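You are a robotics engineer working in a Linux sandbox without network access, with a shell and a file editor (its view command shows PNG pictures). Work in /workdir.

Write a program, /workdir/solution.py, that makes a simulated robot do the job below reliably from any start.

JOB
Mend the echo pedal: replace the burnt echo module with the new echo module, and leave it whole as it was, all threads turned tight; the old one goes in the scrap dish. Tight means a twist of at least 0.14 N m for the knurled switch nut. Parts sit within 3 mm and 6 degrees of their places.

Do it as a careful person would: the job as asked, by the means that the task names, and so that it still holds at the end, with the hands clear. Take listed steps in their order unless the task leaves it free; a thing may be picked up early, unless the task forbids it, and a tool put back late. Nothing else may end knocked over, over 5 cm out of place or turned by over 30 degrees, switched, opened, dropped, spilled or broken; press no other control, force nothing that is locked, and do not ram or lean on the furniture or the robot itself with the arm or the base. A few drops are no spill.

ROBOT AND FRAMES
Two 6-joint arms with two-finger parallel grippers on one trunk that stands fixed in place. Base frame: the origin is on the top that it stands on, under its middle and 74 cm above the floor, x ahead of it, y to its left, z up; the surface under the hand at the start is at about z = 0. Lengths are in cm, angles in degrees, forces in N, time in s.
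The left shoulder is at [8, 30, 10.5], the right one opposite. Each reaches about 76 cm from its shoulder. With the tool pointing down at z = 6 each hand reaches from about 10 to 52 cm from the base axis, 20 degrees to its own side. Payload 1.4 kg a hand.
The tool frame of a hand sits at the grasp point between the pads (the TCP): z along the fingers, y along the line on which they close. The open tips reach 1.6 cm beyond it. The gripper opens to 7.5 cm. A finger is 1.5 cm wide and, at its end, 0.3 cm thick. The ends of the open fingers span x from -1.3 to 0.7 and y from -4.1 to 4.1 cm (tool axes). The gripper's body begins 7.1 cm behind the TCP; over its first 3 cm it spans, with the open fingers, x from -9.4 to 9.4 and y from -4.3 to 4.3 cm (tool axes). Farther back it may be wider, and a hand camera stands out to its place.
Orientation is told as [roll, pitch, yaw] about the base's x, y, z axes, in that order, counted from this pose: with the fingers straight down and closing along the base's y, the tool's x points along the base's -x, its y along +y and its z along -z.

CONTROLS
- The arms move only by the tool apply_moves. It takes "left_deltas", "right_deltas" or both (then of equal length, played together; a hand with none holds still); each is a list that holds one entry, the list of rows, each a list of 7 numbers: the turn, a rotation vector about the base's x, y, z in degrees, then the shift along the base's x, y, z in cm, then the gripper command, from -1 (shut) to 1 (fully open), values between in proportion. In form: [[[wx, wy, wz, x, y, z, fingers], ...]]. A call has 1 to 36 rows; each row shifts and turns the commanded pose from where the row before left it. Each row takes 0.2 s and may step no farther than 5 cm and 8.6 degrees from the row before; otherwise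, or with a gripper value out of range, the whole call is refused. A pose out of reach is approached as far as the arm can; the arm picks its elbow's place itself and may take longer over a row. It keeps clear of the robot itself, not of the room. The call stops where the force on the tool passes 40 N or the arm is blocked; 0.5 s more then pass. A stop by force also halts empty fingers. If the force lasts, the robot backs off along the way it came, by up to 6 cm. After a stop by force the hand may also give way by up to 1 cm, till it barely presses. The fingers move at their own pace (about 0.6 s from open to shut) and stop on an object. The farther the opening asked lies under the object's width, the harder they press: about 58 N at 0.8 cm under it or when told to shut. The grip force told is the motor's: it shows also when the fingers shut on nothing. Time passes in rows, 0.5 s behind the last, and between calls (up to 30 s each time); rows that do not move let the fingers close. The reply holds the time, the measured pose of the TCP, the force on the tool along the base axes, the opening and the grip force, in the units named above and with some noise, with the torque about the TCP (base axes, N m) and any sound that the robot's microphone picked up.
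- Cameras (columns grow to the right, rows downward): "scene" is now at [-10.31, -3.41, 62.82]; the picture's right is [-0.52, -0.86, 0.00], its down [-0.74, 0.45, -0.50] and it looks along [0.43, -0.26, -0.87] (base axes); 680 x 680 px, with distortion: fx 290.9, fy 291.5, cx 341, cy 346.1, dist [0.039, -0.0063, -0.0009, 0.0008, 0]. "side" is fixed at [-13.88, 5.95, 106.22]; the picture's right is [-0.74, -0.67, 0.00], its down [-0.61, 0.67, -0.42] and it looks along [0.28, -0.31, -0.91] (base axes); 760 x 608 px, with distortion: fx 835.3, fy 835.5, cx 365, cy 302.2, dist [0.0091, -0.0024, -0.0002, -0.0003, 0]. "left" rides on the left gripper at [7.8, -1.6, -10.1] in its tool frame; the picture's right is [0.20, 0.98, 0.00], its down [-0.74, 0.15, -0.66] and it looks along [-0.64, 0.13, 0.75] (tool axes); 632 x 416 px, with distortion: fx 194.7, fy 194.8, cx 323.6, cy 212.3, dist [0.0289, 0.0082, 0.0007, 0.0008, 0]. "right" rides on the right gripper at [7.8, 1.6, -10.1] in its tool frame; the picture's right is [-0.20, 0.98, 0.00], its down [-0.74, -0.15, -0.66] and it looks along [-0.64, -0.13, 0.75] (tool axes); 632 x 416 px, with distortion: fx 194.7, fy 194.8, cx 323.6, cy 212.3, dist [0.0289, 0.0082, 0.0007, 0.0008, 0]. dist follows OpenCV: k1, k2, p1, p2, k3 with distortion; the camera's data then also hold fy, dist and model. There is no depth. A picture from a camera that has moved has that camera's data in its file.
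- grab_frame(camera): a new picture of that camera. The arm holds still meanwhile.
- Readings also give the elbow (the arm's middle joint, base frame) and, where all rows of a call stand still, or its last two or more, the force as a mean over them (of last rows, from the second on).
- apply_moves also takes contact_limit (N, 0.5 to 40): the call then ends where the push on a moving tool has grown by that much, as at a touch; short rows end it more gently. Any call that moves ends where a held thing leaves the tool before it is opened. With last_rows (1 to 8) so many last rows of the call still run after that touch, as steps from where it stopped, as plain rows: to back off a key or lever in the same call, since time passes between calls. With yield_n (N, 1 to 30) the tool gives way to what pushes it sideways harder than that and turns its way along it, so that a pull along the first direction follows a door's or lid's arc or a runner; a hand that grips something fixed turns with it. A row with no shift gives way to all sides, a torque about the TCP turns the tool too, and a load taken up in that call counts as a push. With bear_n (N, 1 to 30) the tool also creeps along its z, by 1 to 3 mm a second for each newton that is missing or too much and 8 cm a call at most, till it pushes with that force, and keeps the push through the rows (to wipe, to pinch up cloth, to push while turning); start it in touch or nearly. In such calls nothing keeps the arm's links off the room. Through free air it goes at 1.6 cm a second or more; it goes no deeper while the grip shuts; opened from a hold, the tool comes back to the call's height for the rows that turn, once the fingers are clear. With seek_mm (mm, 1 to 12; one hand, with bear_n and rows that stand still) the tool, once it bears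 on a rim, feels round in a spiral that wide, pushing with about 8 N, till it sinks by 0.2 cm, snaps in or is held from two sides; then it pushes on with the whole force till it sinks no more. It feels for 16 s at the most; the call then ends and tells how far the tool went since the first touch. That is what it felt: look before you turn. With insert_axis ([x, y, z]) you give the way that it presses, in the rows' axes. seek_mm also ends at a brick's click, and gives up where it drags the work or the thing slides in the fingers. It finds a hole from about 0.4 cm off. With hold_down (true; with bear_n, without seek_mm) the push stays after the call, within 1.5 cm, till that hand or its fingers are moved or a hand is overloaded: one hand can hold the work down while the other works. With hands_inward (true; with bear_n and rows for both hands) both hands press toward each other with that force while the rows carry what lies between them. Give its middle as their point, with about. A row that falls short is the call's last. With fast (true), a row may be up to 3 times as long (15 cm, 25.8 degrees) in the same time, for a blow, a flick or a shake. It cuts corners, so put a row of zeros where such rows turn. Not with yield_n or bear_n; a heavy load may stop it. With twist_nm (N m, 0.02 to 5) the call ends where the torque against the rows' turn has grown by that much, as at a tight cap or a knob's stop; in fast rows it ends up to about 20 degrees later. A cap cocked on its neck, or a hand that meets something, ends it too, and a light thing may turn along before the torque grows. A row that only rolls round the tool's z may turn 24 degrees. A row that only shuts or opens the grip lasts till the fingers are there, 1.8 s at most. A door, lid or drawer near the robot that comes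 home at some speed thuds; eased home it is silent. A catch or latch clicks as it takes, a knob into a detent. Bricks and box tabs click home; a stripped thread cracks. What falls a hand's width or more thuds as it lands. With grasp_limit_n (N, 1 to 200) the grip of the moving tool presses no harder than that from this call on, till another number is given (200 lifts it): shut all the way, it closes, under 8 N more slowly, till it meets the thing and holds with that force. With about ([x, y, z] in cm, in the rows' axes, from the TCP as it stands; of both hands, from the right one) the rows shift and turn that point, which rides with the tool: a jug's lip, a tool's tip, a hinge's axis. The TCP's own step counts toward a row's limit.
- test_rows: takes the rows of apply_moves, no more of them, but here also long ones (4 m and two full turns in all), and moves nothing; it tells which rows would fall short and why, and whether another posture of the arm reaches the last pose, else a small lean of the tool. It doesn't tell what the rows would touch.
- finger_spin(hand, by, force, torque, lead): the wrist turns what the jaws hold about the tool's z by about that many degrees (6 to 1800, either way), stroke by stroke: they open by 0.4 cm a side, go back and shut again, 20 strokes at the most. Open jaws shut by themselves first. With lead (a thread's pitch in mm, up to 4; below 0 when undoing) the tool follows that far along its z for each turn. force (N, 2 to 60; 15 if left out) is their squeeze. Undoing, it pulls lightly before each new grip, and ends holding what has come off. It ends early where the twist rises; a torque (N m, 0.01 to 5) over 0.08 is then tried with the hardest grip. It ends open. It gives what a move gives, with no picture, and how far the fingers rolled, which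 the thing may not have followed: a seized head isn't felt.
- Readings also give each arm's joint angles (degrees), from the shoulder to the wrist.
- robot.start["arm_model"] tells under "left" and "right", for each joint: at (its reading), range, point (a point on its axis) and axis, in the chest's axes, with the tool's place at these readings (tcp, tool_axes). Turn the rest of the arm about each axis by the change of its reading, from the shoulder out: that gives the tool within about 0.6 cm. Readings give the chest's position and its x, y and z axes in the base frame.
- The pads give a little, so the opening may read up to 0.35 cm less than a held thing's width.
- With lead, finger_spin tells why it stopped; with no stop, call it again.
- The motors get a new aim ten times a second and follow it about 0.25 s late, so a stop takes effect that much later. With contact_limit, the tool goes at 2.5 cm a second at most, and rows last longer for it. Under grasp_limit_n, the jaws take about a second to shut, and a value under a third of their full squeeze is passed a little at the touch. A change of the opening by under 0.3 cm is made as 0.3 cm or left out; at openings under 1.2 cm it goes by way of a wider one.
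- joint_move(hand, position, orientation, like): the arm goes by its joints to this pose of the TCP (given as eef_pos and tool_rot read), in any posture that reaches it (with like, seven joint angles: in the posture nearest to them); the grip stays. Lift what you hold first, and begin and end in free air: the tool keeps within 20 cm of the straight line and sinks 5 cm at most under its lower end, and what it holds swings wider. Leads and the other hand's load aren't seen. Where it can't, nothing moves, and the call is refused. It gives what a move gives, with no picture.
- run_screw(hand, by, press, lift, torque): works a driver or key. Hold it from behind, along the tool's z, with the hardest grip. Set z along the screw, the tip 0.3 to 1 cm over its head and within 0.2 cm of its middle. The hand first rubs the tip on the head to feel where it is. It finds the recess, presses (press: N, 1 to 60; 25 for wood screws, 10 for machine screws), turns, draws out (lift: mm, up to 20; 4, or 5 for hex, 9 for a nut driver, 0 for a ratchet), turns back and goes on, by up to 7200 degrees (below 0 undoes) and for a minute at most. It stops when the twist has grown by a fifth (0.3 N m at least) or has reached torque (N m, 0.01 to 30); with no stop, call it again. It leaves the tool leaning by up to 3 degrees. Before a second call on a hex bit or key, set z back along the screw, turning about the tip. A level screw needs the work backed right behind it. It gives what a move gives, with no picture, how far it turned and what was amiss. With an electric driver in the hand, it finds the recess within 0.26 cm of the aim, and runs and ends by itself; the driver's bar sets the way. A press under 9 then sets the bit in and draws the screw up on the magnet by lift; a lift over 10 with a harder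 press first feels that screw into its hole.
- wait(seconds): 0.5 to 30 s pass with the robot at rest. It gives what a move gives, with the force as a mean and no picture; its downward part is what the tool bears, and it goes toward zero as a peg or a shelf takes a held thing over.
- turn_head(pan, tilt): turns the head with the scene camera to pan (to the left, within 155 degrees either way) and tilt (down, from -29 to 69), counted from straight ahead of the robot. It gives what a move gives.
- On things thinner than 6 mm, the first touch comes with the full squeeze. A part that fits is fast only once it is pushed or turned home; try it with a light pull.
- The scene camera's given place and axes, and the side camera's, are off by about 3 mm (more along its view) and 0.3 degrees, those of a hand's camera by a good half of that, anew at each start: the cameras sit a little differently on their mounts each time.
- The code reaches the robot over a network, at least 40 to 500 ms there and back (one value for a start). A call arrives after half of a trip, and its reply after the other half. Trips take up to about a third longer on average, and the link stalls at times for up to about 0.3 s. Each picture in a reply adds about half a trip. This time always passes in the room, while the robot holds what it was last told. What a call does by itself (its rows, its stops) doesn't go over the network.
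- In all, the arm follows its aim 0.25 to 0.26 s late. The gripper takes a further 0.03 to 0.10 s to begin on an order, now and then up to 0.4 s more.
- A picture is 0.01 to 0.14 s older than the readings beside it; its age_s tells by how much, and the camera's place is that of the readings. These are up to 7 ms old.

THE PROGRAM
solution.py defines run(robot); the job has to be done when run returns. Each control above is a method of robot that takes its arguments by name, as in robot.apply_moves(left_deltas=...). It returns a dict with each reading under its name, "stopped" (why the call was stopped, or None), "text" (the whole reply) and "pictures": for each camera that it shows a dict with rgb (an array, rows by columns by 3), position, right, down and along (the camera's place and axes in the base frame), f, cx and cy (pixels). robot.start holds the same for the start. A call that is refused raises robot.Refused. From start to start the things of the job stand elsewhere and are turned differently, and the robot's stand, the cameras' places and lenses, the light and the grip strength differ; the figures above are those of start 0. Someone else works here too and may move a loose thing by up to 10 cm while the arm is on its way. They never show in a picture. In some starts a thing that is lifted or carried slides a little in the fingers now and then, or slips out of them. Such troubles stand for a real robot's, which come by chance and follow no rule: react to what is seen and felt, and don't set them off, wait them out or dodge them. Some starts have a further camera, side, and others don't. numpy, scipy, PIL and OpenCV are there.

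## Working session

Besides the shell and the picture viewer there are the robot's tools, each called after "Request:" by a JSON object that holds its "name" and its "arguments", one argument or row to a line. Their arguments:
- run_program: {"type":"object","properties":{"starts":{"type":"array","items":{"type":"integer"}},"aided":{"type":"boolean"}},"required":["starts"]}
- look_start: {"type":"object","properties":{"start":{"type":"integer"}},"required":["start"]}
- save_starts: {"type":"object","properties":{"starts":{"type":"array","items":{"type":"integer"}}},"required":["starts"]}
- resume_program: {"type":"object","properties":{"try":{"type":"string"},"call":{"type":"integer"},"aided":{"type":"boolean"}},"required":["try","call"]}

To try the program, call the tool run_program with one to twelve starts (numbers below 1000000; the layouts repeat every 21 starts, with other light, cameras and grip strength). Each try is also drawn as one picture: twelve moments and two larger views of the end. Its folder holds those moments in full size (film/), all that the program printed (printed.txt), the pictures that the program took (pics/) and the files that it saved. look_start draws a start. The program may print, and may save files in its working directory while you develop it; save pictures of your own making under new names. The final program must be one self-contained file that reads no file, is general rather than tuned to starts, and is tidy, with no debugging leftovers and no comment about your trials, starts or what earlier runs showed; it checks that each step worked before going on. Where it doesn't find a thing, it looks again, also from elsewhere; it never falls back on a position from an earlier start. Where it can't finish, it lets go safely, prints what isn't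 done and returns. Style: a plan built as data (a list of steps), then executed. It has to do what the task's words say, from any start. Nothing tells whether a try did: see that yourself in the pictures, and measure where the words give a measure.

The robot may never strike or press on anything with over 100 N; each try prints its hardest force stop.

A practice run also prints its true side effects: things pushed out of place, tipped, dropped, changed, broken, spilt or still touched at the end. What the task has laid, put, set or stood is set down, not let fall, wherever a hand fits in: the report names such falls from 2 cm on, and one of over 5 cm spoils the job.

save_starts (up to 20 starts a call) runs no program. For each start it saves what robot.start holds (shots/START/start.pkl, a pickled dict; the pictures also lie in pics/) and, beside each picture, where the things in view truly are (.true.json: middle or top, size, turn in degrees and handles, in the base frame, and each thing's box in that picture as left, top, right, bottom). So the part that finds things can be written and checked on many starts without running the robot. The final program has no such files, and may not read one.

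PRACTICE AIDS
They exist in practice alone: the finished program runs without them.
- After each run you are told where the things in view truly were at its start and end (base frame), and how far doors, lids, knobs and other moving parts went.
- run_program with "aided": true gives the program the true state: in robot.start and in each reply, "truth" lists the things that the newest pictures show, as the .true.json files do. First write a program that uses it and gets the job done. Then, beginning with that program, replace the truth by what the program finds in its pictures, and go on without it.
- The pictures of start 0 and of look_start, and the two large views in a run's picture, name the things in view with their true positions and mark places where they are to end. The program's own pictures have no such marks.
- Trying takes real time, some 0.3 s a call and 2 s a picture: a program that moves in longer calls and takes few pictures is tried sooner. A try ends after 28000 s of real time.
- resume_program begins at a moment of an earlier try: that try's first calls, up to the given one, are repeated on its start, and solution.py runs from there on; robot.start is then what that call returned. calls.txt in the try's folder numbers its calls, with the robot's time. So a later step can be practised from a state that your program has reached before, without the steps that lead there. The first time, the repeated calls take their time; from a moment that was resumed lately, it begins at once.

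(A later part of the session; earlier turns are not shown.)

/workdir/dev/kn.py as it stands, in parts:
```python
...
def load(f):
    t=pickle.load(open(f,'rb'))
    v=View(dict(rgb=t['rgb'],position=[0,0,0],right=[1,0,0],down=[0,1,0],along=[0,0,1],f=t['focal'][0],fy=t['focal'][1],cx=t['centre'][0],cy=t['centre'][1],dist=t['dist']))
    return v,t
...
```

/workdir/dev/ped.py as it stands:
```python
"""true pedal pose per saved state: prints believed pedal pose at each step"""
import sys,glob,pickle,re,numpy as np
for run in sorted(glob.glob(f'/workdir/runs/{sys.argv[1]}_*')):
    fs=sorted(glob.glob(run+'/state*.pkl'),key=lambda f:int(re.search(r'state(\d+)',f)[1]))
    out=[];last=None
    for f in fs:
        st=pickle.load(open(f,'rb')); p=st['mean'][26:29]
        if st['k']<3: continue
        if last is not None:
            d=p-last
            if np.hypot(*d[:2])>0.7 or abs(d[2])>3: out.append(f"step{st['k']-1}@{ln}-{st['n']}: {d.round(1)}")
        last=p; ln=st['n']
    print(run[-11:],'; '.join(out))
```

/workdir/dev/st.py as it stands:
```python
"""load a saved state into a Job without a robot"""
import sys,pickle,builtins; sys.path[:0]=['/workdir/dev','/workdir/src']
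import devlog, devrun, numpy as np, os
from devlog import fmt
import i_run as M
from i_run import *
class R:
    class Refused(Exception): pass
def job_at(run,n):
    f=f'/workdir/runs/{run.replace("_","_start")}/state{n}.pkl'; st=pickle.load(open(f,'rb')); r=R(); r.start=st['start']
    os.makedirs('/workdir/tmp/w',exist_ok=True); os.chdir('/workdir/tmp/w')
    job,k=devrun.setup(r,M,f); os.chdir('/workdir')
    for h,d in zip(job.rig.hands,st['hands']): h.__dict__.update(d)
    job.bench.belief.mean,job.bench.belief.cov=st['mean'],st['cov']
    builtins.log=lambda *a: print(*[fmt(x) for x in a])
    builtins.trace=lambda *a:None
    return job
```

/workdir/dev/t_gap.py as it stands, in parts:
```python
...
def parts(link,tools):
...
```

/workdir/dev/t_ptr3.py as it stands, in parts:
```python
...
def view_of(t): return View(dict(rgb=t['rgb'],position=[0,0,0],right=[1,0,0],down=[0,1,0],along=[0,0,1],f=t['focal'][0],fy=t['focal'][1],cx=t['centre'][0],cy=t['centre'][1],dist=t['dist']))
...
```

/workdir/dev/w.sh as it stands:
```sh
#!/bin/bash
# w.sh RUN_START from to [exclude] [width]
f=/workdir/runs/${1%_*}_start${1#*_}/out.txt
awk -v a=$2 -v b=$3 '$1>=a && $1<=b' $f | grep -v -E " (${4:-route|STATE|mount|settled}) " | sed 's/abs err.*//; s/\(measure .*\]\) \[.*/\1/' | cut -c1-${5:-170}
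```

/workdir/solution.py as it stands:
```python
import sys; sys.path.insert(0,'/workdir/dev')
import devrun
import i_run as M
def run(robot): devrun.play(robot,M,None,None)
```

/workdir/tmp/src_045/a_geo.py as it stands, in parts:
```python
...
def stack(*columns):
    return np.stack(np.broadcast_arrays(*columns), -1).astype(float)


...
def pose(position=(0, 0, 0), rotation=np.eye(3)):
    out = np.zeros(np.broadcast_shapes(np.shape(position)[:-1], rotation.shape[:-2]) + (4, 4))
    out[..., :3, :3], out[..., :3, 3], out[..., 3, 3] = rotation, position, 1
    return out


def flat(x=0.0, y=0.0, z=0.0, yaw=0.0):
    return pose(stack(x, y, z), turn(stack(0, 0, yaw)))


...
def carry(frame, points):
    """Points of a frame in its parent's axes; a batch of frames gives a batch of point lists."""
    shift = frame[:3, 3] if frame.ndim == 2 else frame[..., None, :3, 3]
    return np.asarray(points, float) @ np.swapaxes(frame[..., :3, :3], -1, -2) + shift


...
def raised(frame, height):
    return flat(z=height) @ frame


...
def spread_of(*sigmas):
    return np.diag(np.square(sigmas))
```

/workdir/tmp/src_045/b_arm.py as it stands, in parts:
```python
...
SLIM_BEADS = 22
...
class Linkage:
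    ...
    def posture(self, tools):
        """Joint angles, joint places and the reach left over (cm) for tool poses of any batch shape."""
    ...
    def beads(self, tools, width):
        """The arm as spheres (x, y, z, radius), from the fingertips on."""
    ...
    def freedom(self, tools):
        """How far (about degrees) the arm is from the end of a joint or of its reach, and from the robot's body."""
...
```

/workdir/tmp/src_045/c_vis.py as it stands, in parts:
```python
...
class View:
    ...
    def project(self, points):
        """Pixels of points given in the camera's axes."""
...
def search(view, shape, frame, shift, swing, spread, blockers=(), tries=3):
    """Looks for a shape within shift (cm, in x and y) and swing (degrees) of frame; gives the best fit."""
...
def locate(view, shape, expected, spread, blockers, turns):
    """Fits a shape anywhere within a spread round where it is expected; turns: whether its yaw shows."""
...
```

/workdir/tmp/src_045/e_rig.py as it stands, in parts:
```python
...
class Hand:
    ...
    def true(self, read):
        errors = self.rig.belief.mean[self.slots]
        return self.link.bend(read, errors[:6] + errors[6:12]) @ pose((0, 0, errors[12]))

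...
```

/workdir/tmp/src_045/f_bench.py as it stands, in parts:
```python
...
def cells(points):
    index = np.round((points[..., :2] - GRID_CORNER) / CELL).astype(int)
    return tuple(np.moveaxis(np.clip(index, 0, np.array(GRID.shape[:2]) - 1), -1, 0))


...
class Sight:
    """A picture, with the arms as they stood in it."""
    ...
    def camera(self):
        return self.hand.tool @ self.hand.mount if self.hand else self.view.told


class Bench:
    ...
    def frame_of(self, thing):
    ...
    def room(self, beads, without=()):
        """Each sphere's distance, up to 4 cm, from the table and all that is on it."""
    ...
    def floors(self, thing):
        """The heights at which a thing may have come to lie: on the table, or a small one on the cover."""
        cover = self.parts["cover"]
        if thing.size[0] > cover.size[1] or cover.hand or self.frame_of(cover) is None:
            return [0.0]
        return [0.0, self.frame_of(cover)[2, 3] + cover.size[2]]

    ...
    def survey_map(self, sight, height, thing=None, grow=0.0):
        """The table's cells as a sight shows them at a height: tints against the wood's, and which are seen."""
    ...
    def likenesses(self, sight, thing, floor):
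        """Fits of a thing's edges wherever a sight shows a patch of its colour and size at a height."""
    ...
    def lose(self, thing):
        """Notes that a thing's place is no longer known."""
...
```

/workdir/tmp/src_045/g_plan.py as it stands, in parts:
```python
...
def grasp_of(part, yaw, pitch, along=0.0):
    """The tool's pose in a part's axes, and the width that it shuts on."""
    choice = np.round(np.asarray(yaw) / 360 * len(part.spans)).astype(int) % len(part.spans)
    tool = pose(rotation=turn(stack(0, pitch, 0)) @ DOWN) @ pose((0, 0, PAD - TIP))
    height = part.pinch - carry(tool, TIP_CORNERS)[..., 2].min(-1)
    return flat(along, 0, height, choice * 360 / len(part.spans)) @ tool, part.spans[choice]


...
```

```bash
cd /workdir; cp tmp/solution_045.py solution.py; grep -E " (best|TROUBLE|STATE|==) " runs/046_start115/out.txt | awk '$1>150' | grep -v "STATE" | cut -c1-130 | sed -n '1,5p;/fit nut/,$p'; python dev/ped.py 046 | cut -c1-200
```

```text
195 == unscrew nut park nut
195 best right [-28.17 79.04 -7.10 0.87 -13.84 -25.04 95.09] 9.23
466 == lift_off cover park cover
466 best left [0.00 -48.18 -15.82 -0.95] 5.53
501 == pull_off burnt module discard burnt module
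697 == fit nut 1.10 screw_on nut
697 best right [88.81 2.95 0.00] 0.89
707 TROUBLE fit the nut is not where it was
710 best right [-171.39 5.91 0.00] 1.90
749 best right [-14.75 60.47 -6.93 1.12 -18.03 -30.19 76.88] 12.68
1086 TROUBLE screw_on the right hand did not get to its goal
1090 best right [-21.94 70.40 -7.10 -1.11 -16.93 -19.76 -85.13] 102.17
1090 best right [-17.00 60.71 -7.10 -0.68 -13.98 -22.76 123.50] 101.37
1090 TROUBLE screw_on no way to bring both hands to the pedal
1093 best right [-17.67 61.59 -7.10 -1.25 -15.10 -34.33 -18.47] 102.82
1093 best right [-16.93 60.79 -7.04 -1.36 10.02 -9.98 115.81] 101.75
1093 TROUBLE screw_on no way to bring both hands to the pedal
1096 best right [-28.65 81.31 -7.10 0.95 -29.87 -18.08 138.74] 103.19
1096 best right [-27.96 80.69 -6.81 -1.73 -4.40 -25.74 126.48] 103.22
1096 TROUBLE screw_on no way to bring both hands to the pedal
1099 best right [-20.08 66.84 -5.16 1.26 -16.55 -32.43 -85.04] 104.11
1099 best right [-24.48 75.92 -4.71 -1.57 3.98 -19.93 114.11] 103.75
1099 TROUBLE screw_on no way to bring both hands to the pedal
1102 best right [-24.85 75.03 -6.49 1.76 -21.79 -32.73 -74.06] 104.36
1102 best right [-17.12 60.71 -7.10 0.04 -14.05 -22.23 -83.09] 103.53
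1102 TROUBLE screw_on no way to bring both hands to the pedal
1105 best right [-27.86 82.60 -6.97 -1.01 7.84 -16.50 120.29] 103.31
1105 best right [-28.80 81.33 -7.10 1.31 -28.26 -18.28 139.84] 104.02
1105 TROUBLE screw_on no way to bring both hands to the pedal
46_start105 step11@565-810: [-0.1 -0.1  4.9]
46_start107 
46_start115 step6@195-466: [-0.3 -0.2 -4.4]
46_start116 step6@170-443: [ 2.5  1.5 26.9]
```

```bash
cd /workdir; grep -E " (best|TROUBLE|stroke|holding|==) |!!" runs/046_start116/out.txt | sed -n '/== unscrew/,/== lift_off/p' | cut -c1-165 | sed 's/the commanded pose.*//' | head -48
```

```text
170 == unscrew nut park nut
170 best right [28.93 122.91 -7.10 0.87 -23.91 -18.14 95.48] 5.83
182 holding left [-0.33 -1.14 20.88] [-0.04 0.05 -0.18 0.14 -0.10 0.11]
191 stroke 0.00 None [0.21 -0.07 0.24 -3.01 -1.47 -0.45] [5.80 9.10 3.60] [-0.09 0.33 -0.14] 1.96 back [0.01 -0.00]
199 stroke 0.02 None [0.16 0.19 0.32 -3.45 -1.67 -1.05] [1.20 -1.40 -1.00] [0.08 0.16 -0.09] 2.03 back [-0.24 -0.05]
207 stroke 0.10 None [0.36 0.23 0.24 -3.20 -2.02 -0.42] [5.20 8.20 2.50] [0.09 0.45 -0.13] 2.07 back [-0.33 -0.08]
216 stroke 0.13 None [0.37 0.29 0.27 -2.77 -2.01 -0.43] [0.80 -4.90 -1.30] [0.22 0.24 -0.08] 1.94 back [-0.40 -0.15]
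225 stroke 0.15 None [0.35 0.24 0.17 -3.51 -2.06 -0.38] [-0.30 -5.80 -0.70] [0.00 0.08 -0.14] 2.01 back [-0.40 -0.24]
235 stroke 0.20 None [0.25 0.39 0.23 -2.26 -1.71 -0.23] [2.10 -0.30 0.50] [0.11 0.10 -0.14] 2.07 back [-0.40 -0.30]
244 stroke 0.22 None [0.32 0.37 0.26 -2.42 -1.94 -0.62] [4.80 8.30 3.10] [-0.09 0.18 -0.14] 1.94 back [-0.40 -0.26]
254 stroke 0.23 None [0.32 0.40 0.16 -2.54 -1.93 -0.38] [4.00 6.40 4.00] [-0.08 0.36 -0.12] 1.96 back [-0.40 -0.26]
262 stroke 0.27 None [0.29 0.29 0.30 -2.91 -2.21 -0.42] [1.50 -0.50 -0.10] [0.09 0.18 -0.09] 2.05 back [-0.40 -0.24]
271 stroke 0.27 None [0.56 0.24 0.28 -2.79 -1.98 -0.83] [7.60 9.60 3.80] [0.06 0.53 -0.08] 2.07 back [-0.40 -0.18]
280 stroke 0.39 None [0.32 0.49 0.29 -2.53 -1.88 -0.34] [5.70 9.20 2.70] [0.08 0.52 -0.11] 1.94 back [-0.40 -0.34]
290 stroke 0.39 None [0.31 0.30 0.23 -3.20 -2.33 -0.46] [1.00 -2.60 -0.50] [0.12 0.22 -0.13] 1.96 back [-0.40 -0.29]
299 stroke 0.42 None [0.38 0.30 0.18 -2.74 -1.86 -0.58] [5.40 7.50 2.30] [-0.08 0.33 -0.08] 2.03 back [-0.40 -0.27]
308 stroke 0.52 None [0.34 0.20 0.33 -3.21 -2.01 -0.31] [-1.00 -8.40 -2.40] [0.14 0.26 -0.14] 2.07 back [-0.40 -0.24]
317 stroke 0.56 None [0.35 0.37 0.33 -3.12 -1.66 -0.71] [1.00 -2.40 1.00] [0.24 0.22 -0.10] 1.94 back [-0.40 -0.20]
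325 stroke 0.58 None [0.29 0.21 0.17 -2.77 -2.06 -0.80] [4.80 8.10 2.40] [-0.09 0.28 -0.10] 1.96 back [-0.40 -0.16]
333 stroke 0.61 None [0.27 0.21 0.25 -3.14 -1.68 -0.49] [2.90 -3.20 0.40] [0.05 0.43 -0.03] 2.05 back [-0.40 -0.12]
341 stroke 0.67 None [0.27 0.04 0.18 -4.01 -2.89 -0.35] [4.00 5.80 1.10] [-0.02 0.05 -0.12] 2.05 back [-0.40 0.01]
349 stroke 0.69 None [1.56 0.40 0.44 -1.94 -4.41 -4.67] [7.20 3.00 2.10] [0.13 0.41 -0.63] 1.98 back [-0.40 0.09]
364    !! apply_moves (stopped in row 11 (right hand): the held thing left the tool; 
364 TROUBLE unscrew the right hand was stopped in row 11 (right hand): the held thing left the tool; 
368 best left [-64.69 79.38 -7.01 -1.11 34.07 12.28 166.31] 11.00
382 holding right [0.10 1.13 21.19] [0.08 -0.43 -0.55 -0.66 -0.44 -0.08]
392    !! apply_moves (stopped in row 11 (left hand): the held thing left the tool; 
392 TROUBLE unscrew the left hand was stopped in row 11 (left hand): the held thing left the tool; 
396 best right [5.43 98.01 -4.96 0.43 19.47 -8.91 -106.62] 11.33
411 holding left [-0.30 0.76 23.00] [-0.13 -0.12 0.09 -0.66 0.45 0.30]
421 stroke 0.59 None [-0.26 -0.44 0.19 -0.73 2.22 -0.55] [-2.40 -5.60 -1.10] [0.04 -0.02 -0.09] 2.07 back [-0.01 -0.01]
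422    !! apply_moves (right hand out of reach, approached as far as the arm can: row 6 (row 6: joint 4 at its end (1 is at the shoulder); short by 0.5 cm and 0.0 de
423    !! apply_moves (stopped in row 7 (left hand): the force on the tool passed its limit at 40 N (the readings are from after the stop); 
423 TROUBLE unscrew the right hand was stopped in row 7 (left hand): the force on the tool passed its limit at 40 N (the readings are from after the stop); the comma
426    !! apply_moves (right hand out of reach, approached as far as the arm can: row 1 (row 1: joint 4 at its end (1 is at the shoulder); short by 0.5 cm and 0.0 de
443 == lift_off cover park cover
```

```bash
cd /workdir; export OMP_NUM_THREADS=1 OPENBLAS_NUM_THREADS=1; ls runs/046_start115/state* | tr '\n' ' '; sed -n 43,85p src/b_arm.py | grep -v '^$' | head -5 >/dev/null; cat > tmp/s1.py <<'EOF'
import sys; sys.path.insert(0,'/workdir/dev')
from st import *
n=max(int(f[5:-4]) for f in os.listdir('runs/046_start115') if f.startswith('state'))
job=job_at('046_115',n); b=job.bench; nut=b.parts['nut']; print(b.frame_of(nut)[:3,3])
yaws=np.arange(-180,180,20.)
for h in job.rig.hands:
  for dx,dy,pitch,z in ((0,0,0,0.3),(0,0,0,3.5),(1,0,0,.3),(2,0,0,.3),(0,2,0,.3),(0,0,10,.3),(0,0,-10,.3)):
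    F=flat(dx,dy)@pose((b.frame_of(b.pedal)@nut.seat)[:3,3])
    T=raised(F@grasp_of(nut,yaws,pitch+0*yaws)[0],z)
    fr=h.link.freedom(h.aim(T)); room=b.room(h.link.beads(T,3.5),[nut])[:,SLIM_BEADS:].min(-1)
    print(h.side,dx,dy,pitch,z,np.round(fr).astype(int))
    if h.side=='right' and dx+dy+pitch==0: print('    room',np.round(room,1)); j=h.link.posture(h.aim(T)); print('  ends',np.round(np.minimum(j['q']-h.link.range[:,0],h.link.range[:,1]-j['q'])[8]), j['spare'][8])
EOF
python tmp/s1.py
```

```text
runs/046_start115/state0.pkl runs/046_start115/state1108.pkl runs/046_start115/state149.pkl runs/046_start115/state17.pkl runs/046_start115/state195.pkl runs/046_start115/state27.pkl runs/046_start115/state38.pkl runs/046_start115/state466.pkl runs/046_start115/state501.pkl runs/046_start115/state543.pkl runs/046_start115/state597.pkl runs/046_start115/state697.pkl runs/046_start115/state99.pkl [ 15.19 -23.26   3.71]
left 0 0 0 0.3 [-22 -31 -39 -45 -49 -50 -49 -45 -39 -31 -22 -14 -14 -35 -57 -45 -24 -14]
left 0 0 0 3.5 [-29 -38 -46 -52 -56 -57 -56 -52 -45 -38 -29 -21 -15 -35 -57 -45 -24 -21]
left 1 0 0 0.3 [-23 -31 -39 -46 -50 -51 -50 -46 -40 -32 -24 -15 -12 -34 -56 -47 -25 -15]
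left 2 0 0 0.3 [-24 -32 -40 -47 -51 -53 -51 -48 -42 -34 -25 -17 -11 -33 -55 -48 -26 -15]
left 0 2 0 0.3 [-11 -20 -28 -34 -38 -39 -38 -34 -28 -20 -11 -11 -13 -35 -56 -46 -24 -10]
left 0 0 10 0.3 [-19 -36 -51 -63 -70 -73 -70 -63 -51 -36 -19  -3 -12 -34 -57 -44 -22  -3]
left 0 0 -10 0.3 [-27 -27 -27 -27 -27 -27 -27 -27 -27 -27 -27 -27 -27 -37 -57 -47 -27 -27]
right 0 0 0 0.3 [-23 -36 -56 -26 -17  -5   2   5  10  13  -1 -12  -9   5   8   5   2 -10]
    room [2.2 2.1 2.2 2.1 2.4 2.9 2.9 2.9 2.9 2.9 2.9 2.9 2.9 2.9 2.9 2.9 2.9 2.7]
  ends [137.  61.  34.  21.  86.  77.] 28.621340194329758
right 0 0 0 3.5 [-10 -36 -56 -24  -8   1   6   8  13  14   6  -3   0  12  12   8   7  -3]
    room [2.6 2.3 2.3 2.4 2.7 3.  3.3 3.5 3.7 3.8 3.8 3.9 3.8 3.7 3.6 3.4 3.2 2.9]
  ends [137.  60.  41.  13.  86.  77.] 25.91391825671001
right 1 0 0 0.3 [-21 -41 -52 -23 -13   1   7  10  15  13   0  -9  -4  10  12   9   5  -9]
right 2 0 0 0.3 [-19 -46 -48 -20  -8   7  12  16  21  14   2  -5   1  14  17  14   8  -8]
right 0 2 0 0.3 [-14 -27 -57 -37 -17  -4   9  11  15  21   8  -4  -6   5  18  13  11   0]
right 0 0 10 0.3 [-30 -33 -52 -36 -22  -5   3   7  14  16   3  -5  -4   6  12   7   4 -12]
right 0 0 -10 0.3 [-22 -44 -58 -35 -13  -3   2   3   6   8  -7 -17 -12   3   4   3   2  -8]
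```

```bash
cd /workdir; export OMP_NUM_THREADS=1 OPENBLAS_NUM_THREADS=1; cat > tmp/s2.py <<'EOF'
import sys,glob; sys.path.insert(0,'/workdir/dev')
from st import *
job=job_at('046_115',38); b=job.bench; nut=b.parts['nut']
yaws=np.arange(-180,180,5.)
def window(p):
    best=0
    for h in job.rig.hands:
        T=flat(p[0],p[1],3.7)@grasp_of(nut,yaws,0*yaws)[0]
        ok=(np.minimum(h.link.freedom(raised(T,.3)),h.link.freedom(raised(T,3.5)))>5)
        run=0
        for o in np.r_[ok,ok]:
            run=run+1 if o else 0; best=max(best,min(run,72))
    return best*5
print('     ',*['%4d'%x for x in range(6,32,2)])
for y in range(-34,10,3): print('%4d '%y,*['%4d'%window((x,y)) for x in range(6,32,2)])
import json
for s in range(21):
    for f in sorted(glob.glob(f'shots/{s}/pics/*.true.json')):
        d=json.load(open(f)); d=d if isinstance(d,list) else d.get('things',d)
        t=[t for t in d if t['name']=='knurled switch nut']
        if t: print(s,t[0]['centre'][:2],window(t[0]['centre']),end='; '); break
EOF
python tmp/s2.py
```

```text
         6    8   10   12   14   16   18   20   22   24   26   28   30
 -34     0    0    0    0    0   35   90  115  255  250  250  245  245
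 -31     0    0    0    0    0   15   85  110  255  250  250  250  250
 -28     0    0    0    0    0   20   85  110  255  250  250  245  245
 -25     0    0    0    0    5   45  100  120  250  250  250  250  245
 -22     0    0    0    5   50   95  115  255  250  250  250  245  245
 -19     0    0    0   60  105  125  250  250  250  250  245  245  245
 -16    35   50  115  130  255  255  255  245  250  250  245  240  245
 -13   165  255  250  255  255  250  245  245  245  245  245  240  245
 -10   220  230  250  250  250  245  245  245  245  240  245  240  245
  -7    95  115  215  245  245  245  240  245  245  240  240  240  240
  -4     0   85  195  240  240  245  245  240  240  245  240  240  240
  -1     0    5  110  195  245  240  240  240  240  240  240  240  240
   2     0   15  110  200  245  245  240  240  240  240  240  240  240
   5     0  100  200  245  240  240  245  245  240  240  240  240  240
   8   100  210  230  245  245  245  245  240  245  245  240  245  240
0 [24.7, -31.0] 250; 1 [8.8, -15.4] 120; 2 [25.2, 8.7] 240; 3 [25.2, -22.6] 250; 4 [26.4, -25.3] 250; 5 [21.5, -21.7] 250; 6 [20.0, -3.3] 240; 7 [13.3, 6.8] 250; 8 [25.8, -13.8] 245; 9 [16.6, 7.2] 245; 10 [15.7, -22.9] 85; 11 [19.9, 5.0] 245; 12 [16.1, -15.3] 255; 13 [13.0, -14.5] 255; 14 [22.7, -27.5] 255; 15 [23.7, -17.3] 245; 16 [18.4, 10.7] 250; 17 [11.2, -16.0] 120; 18 [9.0, -13.6] 255; 19 [24.9, 4.7] 240; 20 [21.9, -26.5] 250; 
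```

```bash
cd /workdir; for r in runs/04[2-6]_start*; do [ -f $r/out.txt ] && awk -v r=${r##*/} '/set down burnt/{f=1} f&&/measure .* burnt module/{printf "%s:%s ", r, $6; exit}' $r/out.txt; done; echo; dev/w.sh 046_115 535 545 "route|STATE|settled|touch" 150; grep -E "measure .* burnt" runs/046_start115/out.txt | cut -c1-60
```

```text
042_start13:0.73 042_start14:0.79 042_start16:0.72 042_start17:0.78 042_start18:0.88 042_start19:0.86 042_start20:0.74 042_start50:0.91 044_start13:0.55 044_start14:0.76 044_start17:0.77 044_start40:0.70 044_start42:0.77 044_start43:0.89 044_start46:0.93 044_start48:0.72 046_start105:0.64 046_start107:0.75 046_start115:0.53 046_start116:0.78 
538 set down burnt module [-0.01 0.10 0.11 0.20 0.04 0.13]
542 measure right burnt module 0.53 76 0.44 [0.09 0.10 -0.12 -0.06 -0.29 -1.76]
542 measure right burnt module 0.53 75 0.50 [0.09 0.12 -0.14 -0.08 -0.35 -1.78]
543 leaflet 0.98 290.00 1.00 [40.67 -22.18 0.06]
543 spot spares dish ((0.93 190.90 [18.31 0.35 -0.62]))
543 spot scrap dish ()
543 == plug_in new module 0.25
543 best right [-180.00 6.62 0.00] 1.25
544 leftover right 5.00 [-1.64 0.42 0.13 -1.45 -0.07 0.07]
534 measure right burnt module 0.73 46 0.39 [0.00 -0.05 -0.0
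534 measure right burnt module 0.92 44 0.43 [0.03 0.04 -0.01
542 measure right burnt module 0.53 76 0.44 [0.09 0.10 -0.12
542 measure right burnt module 0.53 75 0.50 [0.09 0.12 -0.14
```

```bash
cd /workdir; grep -E "borne|askew|TROUBLE|TRUTH (seat|observe) cover|gauge cover" runs/046_start115/out.txt | awk '$1>597 && $1<697' | sed 's/abs err.*//' | cut -c1-150; echo; grep -E "TROUBLE|pull |pedal lift|holding" runs/046_start105/out.txt | head -14 | cut -c1-150
```

```text
620    TRUTH observe cover believed [-0.51 -7.66 5.34 -0.44 0.69 0.62] true [-0.57 -7.71 5.25 0.00] tilt 1 
624    TRUTH observe cover believed [0.26 0.11 5.12 -0.12 0.05 -0.34] true [0.10 -0.10 4.85 -1.00] tilt 0 
627    TRUTH observe cover believed [0.22 0.11 1.97 -0.07 0.27 0.11] true [0.00 0.00 1.55 -1.00] tilt 1 
635    TRUTH observe cover believed [0.24 0.03 1.04 0.17 -0.34 0.10] true [0.00 0.00 0.75 0.00] tilt 1 
635 borne [0.24 0.03 1.04 0.17 -0.34 0.10] [0.40 -2.10 -0.60]
638    TRUTH observe cover believed [-0.09 -0.13 0.65 0.13 0.69 -0.17] true [-0.10 -0.10 0.35 0.00] tilt 1 
638 borne [-0.09 -0.13 0.65 0.13 0.69 -0.17] [-0.50 -1.40 -0.50]
641    TRUTH observe cover believed [-0.01 -0.12 0.39 -0.13 0.30 0.09] true [0.10 0.00 0.05 1.00] tilt 0 
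641 borne [-0.01 -0.12 0.39 -0.13 0.30 0.09] [0.80 -2.20 1.70]
644    TRUTH observe cover believed [0.10 -0.15 0.32 -0.05 -0.04 0.11] true [0.10 -0.10 0.05 0.00] tilt 0 
644 borne [0.10 -0.15 0.32 -0.05 -0.04 0.11] [1.00 -4.10 2.30]
648 gauge cover 0.98 224.90 [0.01 -0.00 0.58 -0.06 -0.11 0.01] was 0.59
648    TRUTH seat cover believed [0.00 0.00 0.58 0.00 0.00 0.00] true [-0.10 -0.00 0.05 -1.00] tilt 0 
648 askew 0.00
648 TROUBLE fit the cover does not stand right on its seat
671    TRUTH observe cover believed [-0.54 6.59 6.15 0.28 0.20 0.37] true [-0.52 6.59 5.85 0.00] tilt 1 
675    TRUTH observe cover believed [-0.03 -0.01 5.32 -0.06 0.09 0.01] true [0.00 -0.10 4.95 0.00] tilt 1 
678    TRUTH observe cover believed [-0.08 -0.08 2.30 -0.01 0.03 0.05] true [0.00 -0.10 1.95 0.00] tilt 1 
688    TRUTH observe cover believed [-0.12 0.08 0.52 0.01 0.57 -0.11] true [0.10 0.10 0.15 -1.00] tilt 1 
688 borne [-0.12 0.08 0.52 0.01 0.57 -0.11] [-0.50 2.00 4.80]
692    TRUTH observe cover believed [-0.07 -0.06 0.34 -0.04 0.19 0.03] true [0.10 0.10 0.05 0.00] tilt 0 
692 borne [-0.07 -0.06 0.34 -0.04 0.19 0.03] [-1.20 0.00 5.80]
696 gauge cover 0.98 176.00 [0.00 -0.00 0.43 -0.00 0.08 0.02] was 0.42
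696    TRUTH seat cover believed [0.00 0.00 0.43 0.00 0.00 0.00] true [0.10 0.10 0.05 1.00] tilt 0 
696 askew 0.00

48 holding right [-0.40 1.11 20.23] [0.21 -0.20 -0.19 -0.41 -0.56 0.46]
66 pull [0.05 -0.06 -2.51 1.84 0.51 0.30] 0.02 [-1.70 3.20 -6.40] 1.56
67 pull [0.07 -0.09 -3.67 2.89 0.86 0.46] 0.06 [0.20 3.50 -9.80] 1.56
68 pull [0.07 -0.09 -4.52 2.86 0.93 0.59] 0.12 [-0.30 1.00 -9.40] 1.56
69 pull [0.07 -0.09 -4.84 2.95 0.97 0.59] 0.12 [-0.80 2.50 -9.50] 1.56
70 pull [0.07 -0.09 -4.85 2.95 0.97 0.59] 0.12 [-0.40 1.80 -9.80] 1.56
75 TROUBLE pull_off the knob 3 does not come off
92 TROUBLE pull_off the left hand was stopped in row 11 (left hand): the arm was blocked (hand on something outside); the commanded pose is now the me
107 holding left [-1.60 0.67 20.01] [-0.65 0.27 -0.86 1.78 1.27 -1.16]
118 pull [-0.02 -0.12 -0.32 0.06 0.31 -0.10] 2.16 [0.70 1.50 -1.70] 1.56
145 holding right [-0.33 1.77 20.70] [0.19 -0.15 -0.22 -0.33 -0.27 0.02]
162 pull [0.01 -0.11 -2.37 0.99 0.17 -0.04] 0.07 [2.00 -5.70 -7.30] 1.60
163 pull [0.05 -0.13 -3.56 1.76 0.37 0.06] 0.08 [-0.60 0.30 -11.70] 1.60
164 pull [-0.20 0.39 -0.89 0.50 0.05 -0.04] 3.95 [-2.00 10.00 -4.60] 1.60
```

```bash
cd /workdir; export OMP_NUM_THREADS=1 OPENBLAS_NUM_THREADS=1; cat > tmp/b1.py <<'EOF'
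import sys,glob,re; sys.path.insert(0,'/workdir/dev')
from st import *
from t_ptr3 import view_of
builtins.log=lambda *a:None
sp=spread_of(.5,.5,.1,.5,.5,8)
for r in sorted(glob.glob('runs/04[2-6]_start*')):
    if not os.path.exists(r+'/out.txt'): continue
    t=open(r+'/out.txt').read(); m=re.search(r'set down burnt.*?\n(\d+) measure \w+ burnt',t,re.S)
    if not m: continue
    d=pickle.load(open(f'{r}/tr/{int(m[1]):04d}_burntmodule.pkl','rb'))
    out=[]
    for blur in (0,0.8):
        e=dict(d); e['rgb']=cv2.GaussianBlur(d['rgb'],(0,0),blur) if blur else d['rgb']; v=view_of(e)
        here=locate(v,d['shape'],d['frame'],sp,d['bl'],True).match
        # paint the module over with the dish's floor
        px=v.project(carry(d['frame'],stack(*np.meshgrid([-1.5,1.5],[-2.1,2.1],[0,1.9])).reshape(-1,3)))
        mask=np.zeros(e['rgb'].shape[:2],np.uint8); cv2.fillConvexPoly(mask,cv2.convexHull(px.astype(np.int32)),1)
        e['rgb']=cv2.inpaint(np.ascontiguousarray(e['rgb']),mask,3,cv2.INPAINT_TELEA); v=view_of(e)
        gone=[locate(v,d['shape'],d['frame'],s,d['bl'],True).match for s in (sp,sp+spread_of(1,1,0,0,0,10))]
        out+=[here,*gone]
    print(r[5:],np.round(out,2))
EOF
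python tmp/b1.py
```

```text
042_start13 [0.73 0.22 0.23 0.57 0.19 0.19]
042_start14 [0.8  0.09 0.37 0.68 0.07 0.31]
042_start16 [0.72 0.05 0.42 0.57 0.03 0.39]
042_start17 [0.78 0.28 0.44 0.79 0.27 0.4 ]
042_start18 [0.88 0.07 0.21 0.86 0.07 0.2 ]
042_start19 [0.87 0.21 0.44 0.87 0.28 0.43]
042_start20 [0.76 0.2  0.29 0.65 0.09 0.28]
042_start50 [0.91 0.13 0.26 0.78 0.15 0.24]
044_start13 [0.57 0.16 0.34 0.5  0.14 0.14]
044_start14 [0.77 0.1  0.17 0.58 0.08 0.14]
044_start17 [0.77 0.27 0.47 0.72 0.31 0.51]
044_start40 [0.7  0.17 0.53 0.63 0.12 0.52]
044_start42 [0.77 0.11 0.26 0.69 0.1  0.28]
044_start43 [0.89 0.22 0.22 0.9  0.22 0.22]
044_start46 [0.93 0.27 0.27 0.86 0.28 0.25]
044_start48 [0.63 0.39 0.54 0.65 0.34 0.53]
046_start105 [0.64 0.21 0.15 0.66 0.2  0.15]
046_start107 [0.76 0.33 0.49 0.67 0.35 0.43]
046_start115 [0.56 0.01 0.17 0.46 0.04 0.15]
046_start116 [0.78 0.08 0.27 0.67 0.1  0.23]
```

```bash
cd /workdir; export OMP_NUM_THREADS=1 OPENBLAS_NUM_THREADS=1; cat > tmp/b2.py <<'EOF'
import sys,glob,re,json; sys.path.insert(0,'/workdir/dev')
from st import *
from PIL import Image
import f_bench
job=job_at('046_115',543); b=job.bench; part=b.parts['burnt module']; builtins.log=lambda *a:None
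S=f_bench.search; seen=[]
def spy(*a,**k):
    f=S(*a,**k); seen.append(f); return f
f_bench.search=spy
for p in sorted(glob.glob('runs/045_start115/pics/*.png')):
    n=int(p.split('/')[-1][:3]); cam=p.split('_')[-1][:-4]
    if not 603<n<650 or cam=='left': continue
    pic=json.load(open(p[:-3]+'json')); pic['rgb']=np.array(Image.open(p).convert('RGB'))
    b.lose(part); s=Sight(job.rig,cam,pic); seen.clear()
    fits=[f for fl in b.floors(part) for f in b.likenesses(s,part,fl)]
    best={}
    for f in seen:
        k=tuple(np.round((s.camera@f.frame)[:2,3]/3).astype(int)*3); best[k]=max(best.get(k,0),round(f.match,2))
    tints,vis=b.survey_map(s,1.9,part); c=cells(np.array([13.7,-46.9]))
    print(n,cam,'ok',[(np.round((s.camera@f.frame)[:2,3]).tolist(),round(f.match,2)) for f in fits][:3],'tried',{(int(k[0]),int(k[1])):v for k,v in best.items()},'tint',np.round(tints[c],2),vis[c])
EOF
python tmp/b2.py | cut -c1-260
```

```text
604 right ok [] tried {(12, -48): 0.56} tint [0.14 0.04] True
605 right ok [] tried {(12, -48): 0.59, (18, -60): 0} tint [0.15 0.02] True
606 scene ok [] tried {(6, -12): 0.33, (33, 6): 0.59, (3, -18): 0.14, (6, -18): 0.23, (33, 18): 0.18, (30, 12): 0, (30, 9): 0.22, (27, 12): 0.34} tint [-0.15  0.29] False
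607 side ok [] tried {(33, 12): 0, (6, -57): 0.3, (9, -12): 0.23, (6, -12): 0.38, (21, 9): 0.61, (30, 15): 0.2, (30, 12): 0.31} tint [-0.19  0.34] False
611 scene ok [] tried {(42, -63): 0.22, (42, -60): 0.13, (6, -9): 0.07, (42, 54): 0.51, (0, -48): 0, (33, 12): 0.16, (33, 9): 0.25} tint [-0.14  0.3 ] False
614 right ok [] tried {(9, -36): 0.52, (15, -48): 0.33, (18, -48): 0.38, (36, 6): 0.06} tint [-0.02  0.2 ] True
615 scene ok [] tried {(42, -48): 0, (39, -48): 0, (3, -42): 0.15, (6, -39): 0.25, (42, 54): 0.56, (3, -33): 0.03, (30, 9): 0.35} tint [-0.16  0.31] False
619 scene ok [] tried {(6, -42): 0.18, (3, -39): 0.22, (42, -48): 0, (39, -48): 0, (42, 54): 0.54, (3, -33): 0.19, (3, -36): 0.69, (30, 12): 0.15, (30, 9): 0.32} tint [-0.14  0.28] False
622 right ok [] tried {(9, -45): 0.33, (42, -54): 0, (15, -48): 0.59, (12, -48): 0.39} tint [-0.14  0.32] True
623 scene ok [] tried {(0, -36): 0.13, (3, -36): 0.56, (3, -39): 0.29, (6, -42): 0.19, (45, 54): 0.26, (42, 54): 0.44, (33, 12): 0, (33, 18): 0.2, (30, 9): 0.3} tint [-0.13  0.28] False
628 scene ok [] tried {(3, -33): 0.47, (6, -42): 0.17, (3, -39): 0.2, (6, -12): 0.26, (9, -12): 0.29, (3, 30): 0.4} tint [-0.14  0.29] False
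633 right ok [] tried {(6, 0): 0.03, (33, 18): 0.57, (18, 0): 0.91, (30, 12): 0.57, (30, 9): 0.7} tint [0.01 0.01] False
634 scene ok [] tried {(3, -33): 0, (45, 54): 0.26, (42, 54): 0.42, (27, 6): 0.42, (24, -6): 0.24, (30, 9): 0.27, (27, 12): 0.35} tint [-0.14  0.29] False
636 scene ok [] tried {(3, -33): 0.03, (42, 54): 0.52, (9, -12): 0.2, (6, -12): 0.29, (24, -6): 0.18, (27, -6): 0.01, (30, 9): 0.39} tint [-0.15  0.29] False
637 right ok [] tried {(6, 0): 0, (42, 3): 0.53, (33, 18): 0.58, (18, 3): 0.28, (18, 0): 0.91, (30, 12): 0.54, (27, 9): 0.46} tint [0. 0.] False
638 scene ok [] tried {(3, -33): 0.08, (9, -12): 0.27, (33, 12): 0, (33, 18): 0.22, (6, -18): 0.15, (9, -21): 0.35, (30, 9): 0.33} tint [-0.14  0.28] False
639 side ok [] tried {(18, -60): 0.49, (42, 6): 0, (45, 6): 0, (3, -33): 0, (6, 9): 0, (3, 9): 0, (21, 9): 0.56, (39, 12): 0, (36, 9): 0} tint [-0.17  0.32] False
644 scene ok [] tried {(30, -24): 0.52, (30, -21): 0.55, (42, 54): 0.5, (6, -18): 0.22, (0, -51): 0, (33, 12): 0.25} tint [-0.14  0.31] False
646 scene ok [] tried {(6, -9): 0.1, (6, -6): 0, (30, -21): 0.51, (42, 54): 0.54, (39, 36): 0.3, (36, 12): 0, (36, 9): 0.12} tint [-0.14  0.3 ] False
648 scene ok [] tried {(33, -21): 0.35, (30, -21): 0.52, (42, 54): 0.51, (3, -33): 0.21, (42, 39): 0.19, (39, 36): 0.4, (36, 12): 0, (36, 9): 0.12} tint [-0.15  0.3 ] False
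649 side ok [] tried {(15, -63): 0.38, (15, -60): 0.69, (45, 6): 0, (33, 27): 0.24, (33, 30): 0.31, (3, -51): 0.3, (24, 9): 0.64} tint [-0.18  0.33] False
```

```bash
cd /workdir; ls; wc -l src/*.py; diff -r src tmp/src_045 && echo same; cat src/i_run.py
```

```text
dev
pics
runs
shots
solution.py
src
start0
tmp
   101 src/a_geo.py
   137 src/b_arm.py
   301 src/c_vis.py
   162 src/d_things.py
   223 src/e_rig.py
   324 src/f_bench.py
   269 src/g_plan.py
   541 src/h_job.py
    66 src/i_run.py
  2124 total
Binary files src/__pycache__/f_bench.cpython-313.pyc and tmp/src_045/__pycache__/f_bench.cpython-313.pyc differ
Binary files src/__pycache__/h_job.cpython-313.pyc and tmp/src_045/__pycache__/h_job.cpython-313.pyc differ
Binary files src/__pycache__/i_run.cpython-313.pyc and tmp/src_045/__pycache__/i_run.cpython-313.pyc differ
from h_job import *

# ---------------------------------------------------------------- the plan

ATTEMPTS = 8
# Each step is a name and its actions (a method of Job with its arguments). After a mishap the step begins again;
# an action whose result still stands passes at once.
PLAN = [
    ("look round", [("survey",)]),
    ("calibrate the left hand", [("calibrate", "left")]),
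    ("calibrate the right hand", [("calibrate", "right")]),
    ("take knob 3 off", [("pull_off", "knob 3"), ("park", "knob 3")]),
    ("take knob 2 off", [("pull_off", "knob 2"), ("park", "knob 2")]),
    ("take knob 1 off", [("pull_off", "knob 1"), ("park", "knob 1")]),
    ("take the nut off", [("unscrew", "nut"), ("park", "nut")]),
    ("take the cover off", [("lift_off", "cover"), ("park", "cover")]),
    ("scrap the burnt module", [("pull_off", "burnt module"), ("discard", "burnt module")]),
    ("plug the new module in", [("plug_in", "new module", 0.25)]),
    ("put the cover on", [("fit", "cover", 0.35)]),
    ("screw the nut tight", [("fit", "nut", 1.1), ("screw_on", "nut")]),
    ("put knob 1 on", [("plug_in", "knob 1", 0.45)]),
    ("put knob 2 on", [("plug_in", "knob 2", 0.45)]),
    ("put knob 3 on", [("plug_in", "knob 3", 0.45)]),
    ("take the hands clear", [("withdraw",)]),
]


def tried(action, *arguments):
    """Runs an action and tells whether it worked."""
    try:
        action(*arguments)
    except Trouble as trouble:
        print(f"{action.__name__}: {trouble}")
        log("TROUBLE", action.__name__, trouble)  # dev
        return False
    return True


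def recover(job, empty_hands):
    """Frees the hands, the one that holds the pedal last, and may set down what they carry."""
    for hand in sorted(job.rig.hands, key=lambda hand: hand.duty == "hold"):
        tried(job.free, hand)
    tried(job.glance)
    for hand in job.rig.hands if empty_hands else ():
        tried(job.put_aside, hand)


def carry_out(job, actions):
    for hand in job.rig.hands:
        hand.snags = []
    for attempt in range(ATTEMPTS):
        if all(tried(getattr(job, action), *arguments) for action, *arguments in actions):
            tried(job.glance)
            return True
        recover(job, attempt % 2 == 1)
    return False


def run(robot):
    job = Job(robot)
    for index, (_, actions) in enumerate(PLAN):
        if not carry_out(job, actions):
            tried(job.withdraw)
            print("Not done:", "; ".join(name for name, _ in PLAN[index:]))
            return
    print("The pedal is mended and the burnt module is in the scrap dish.")
```

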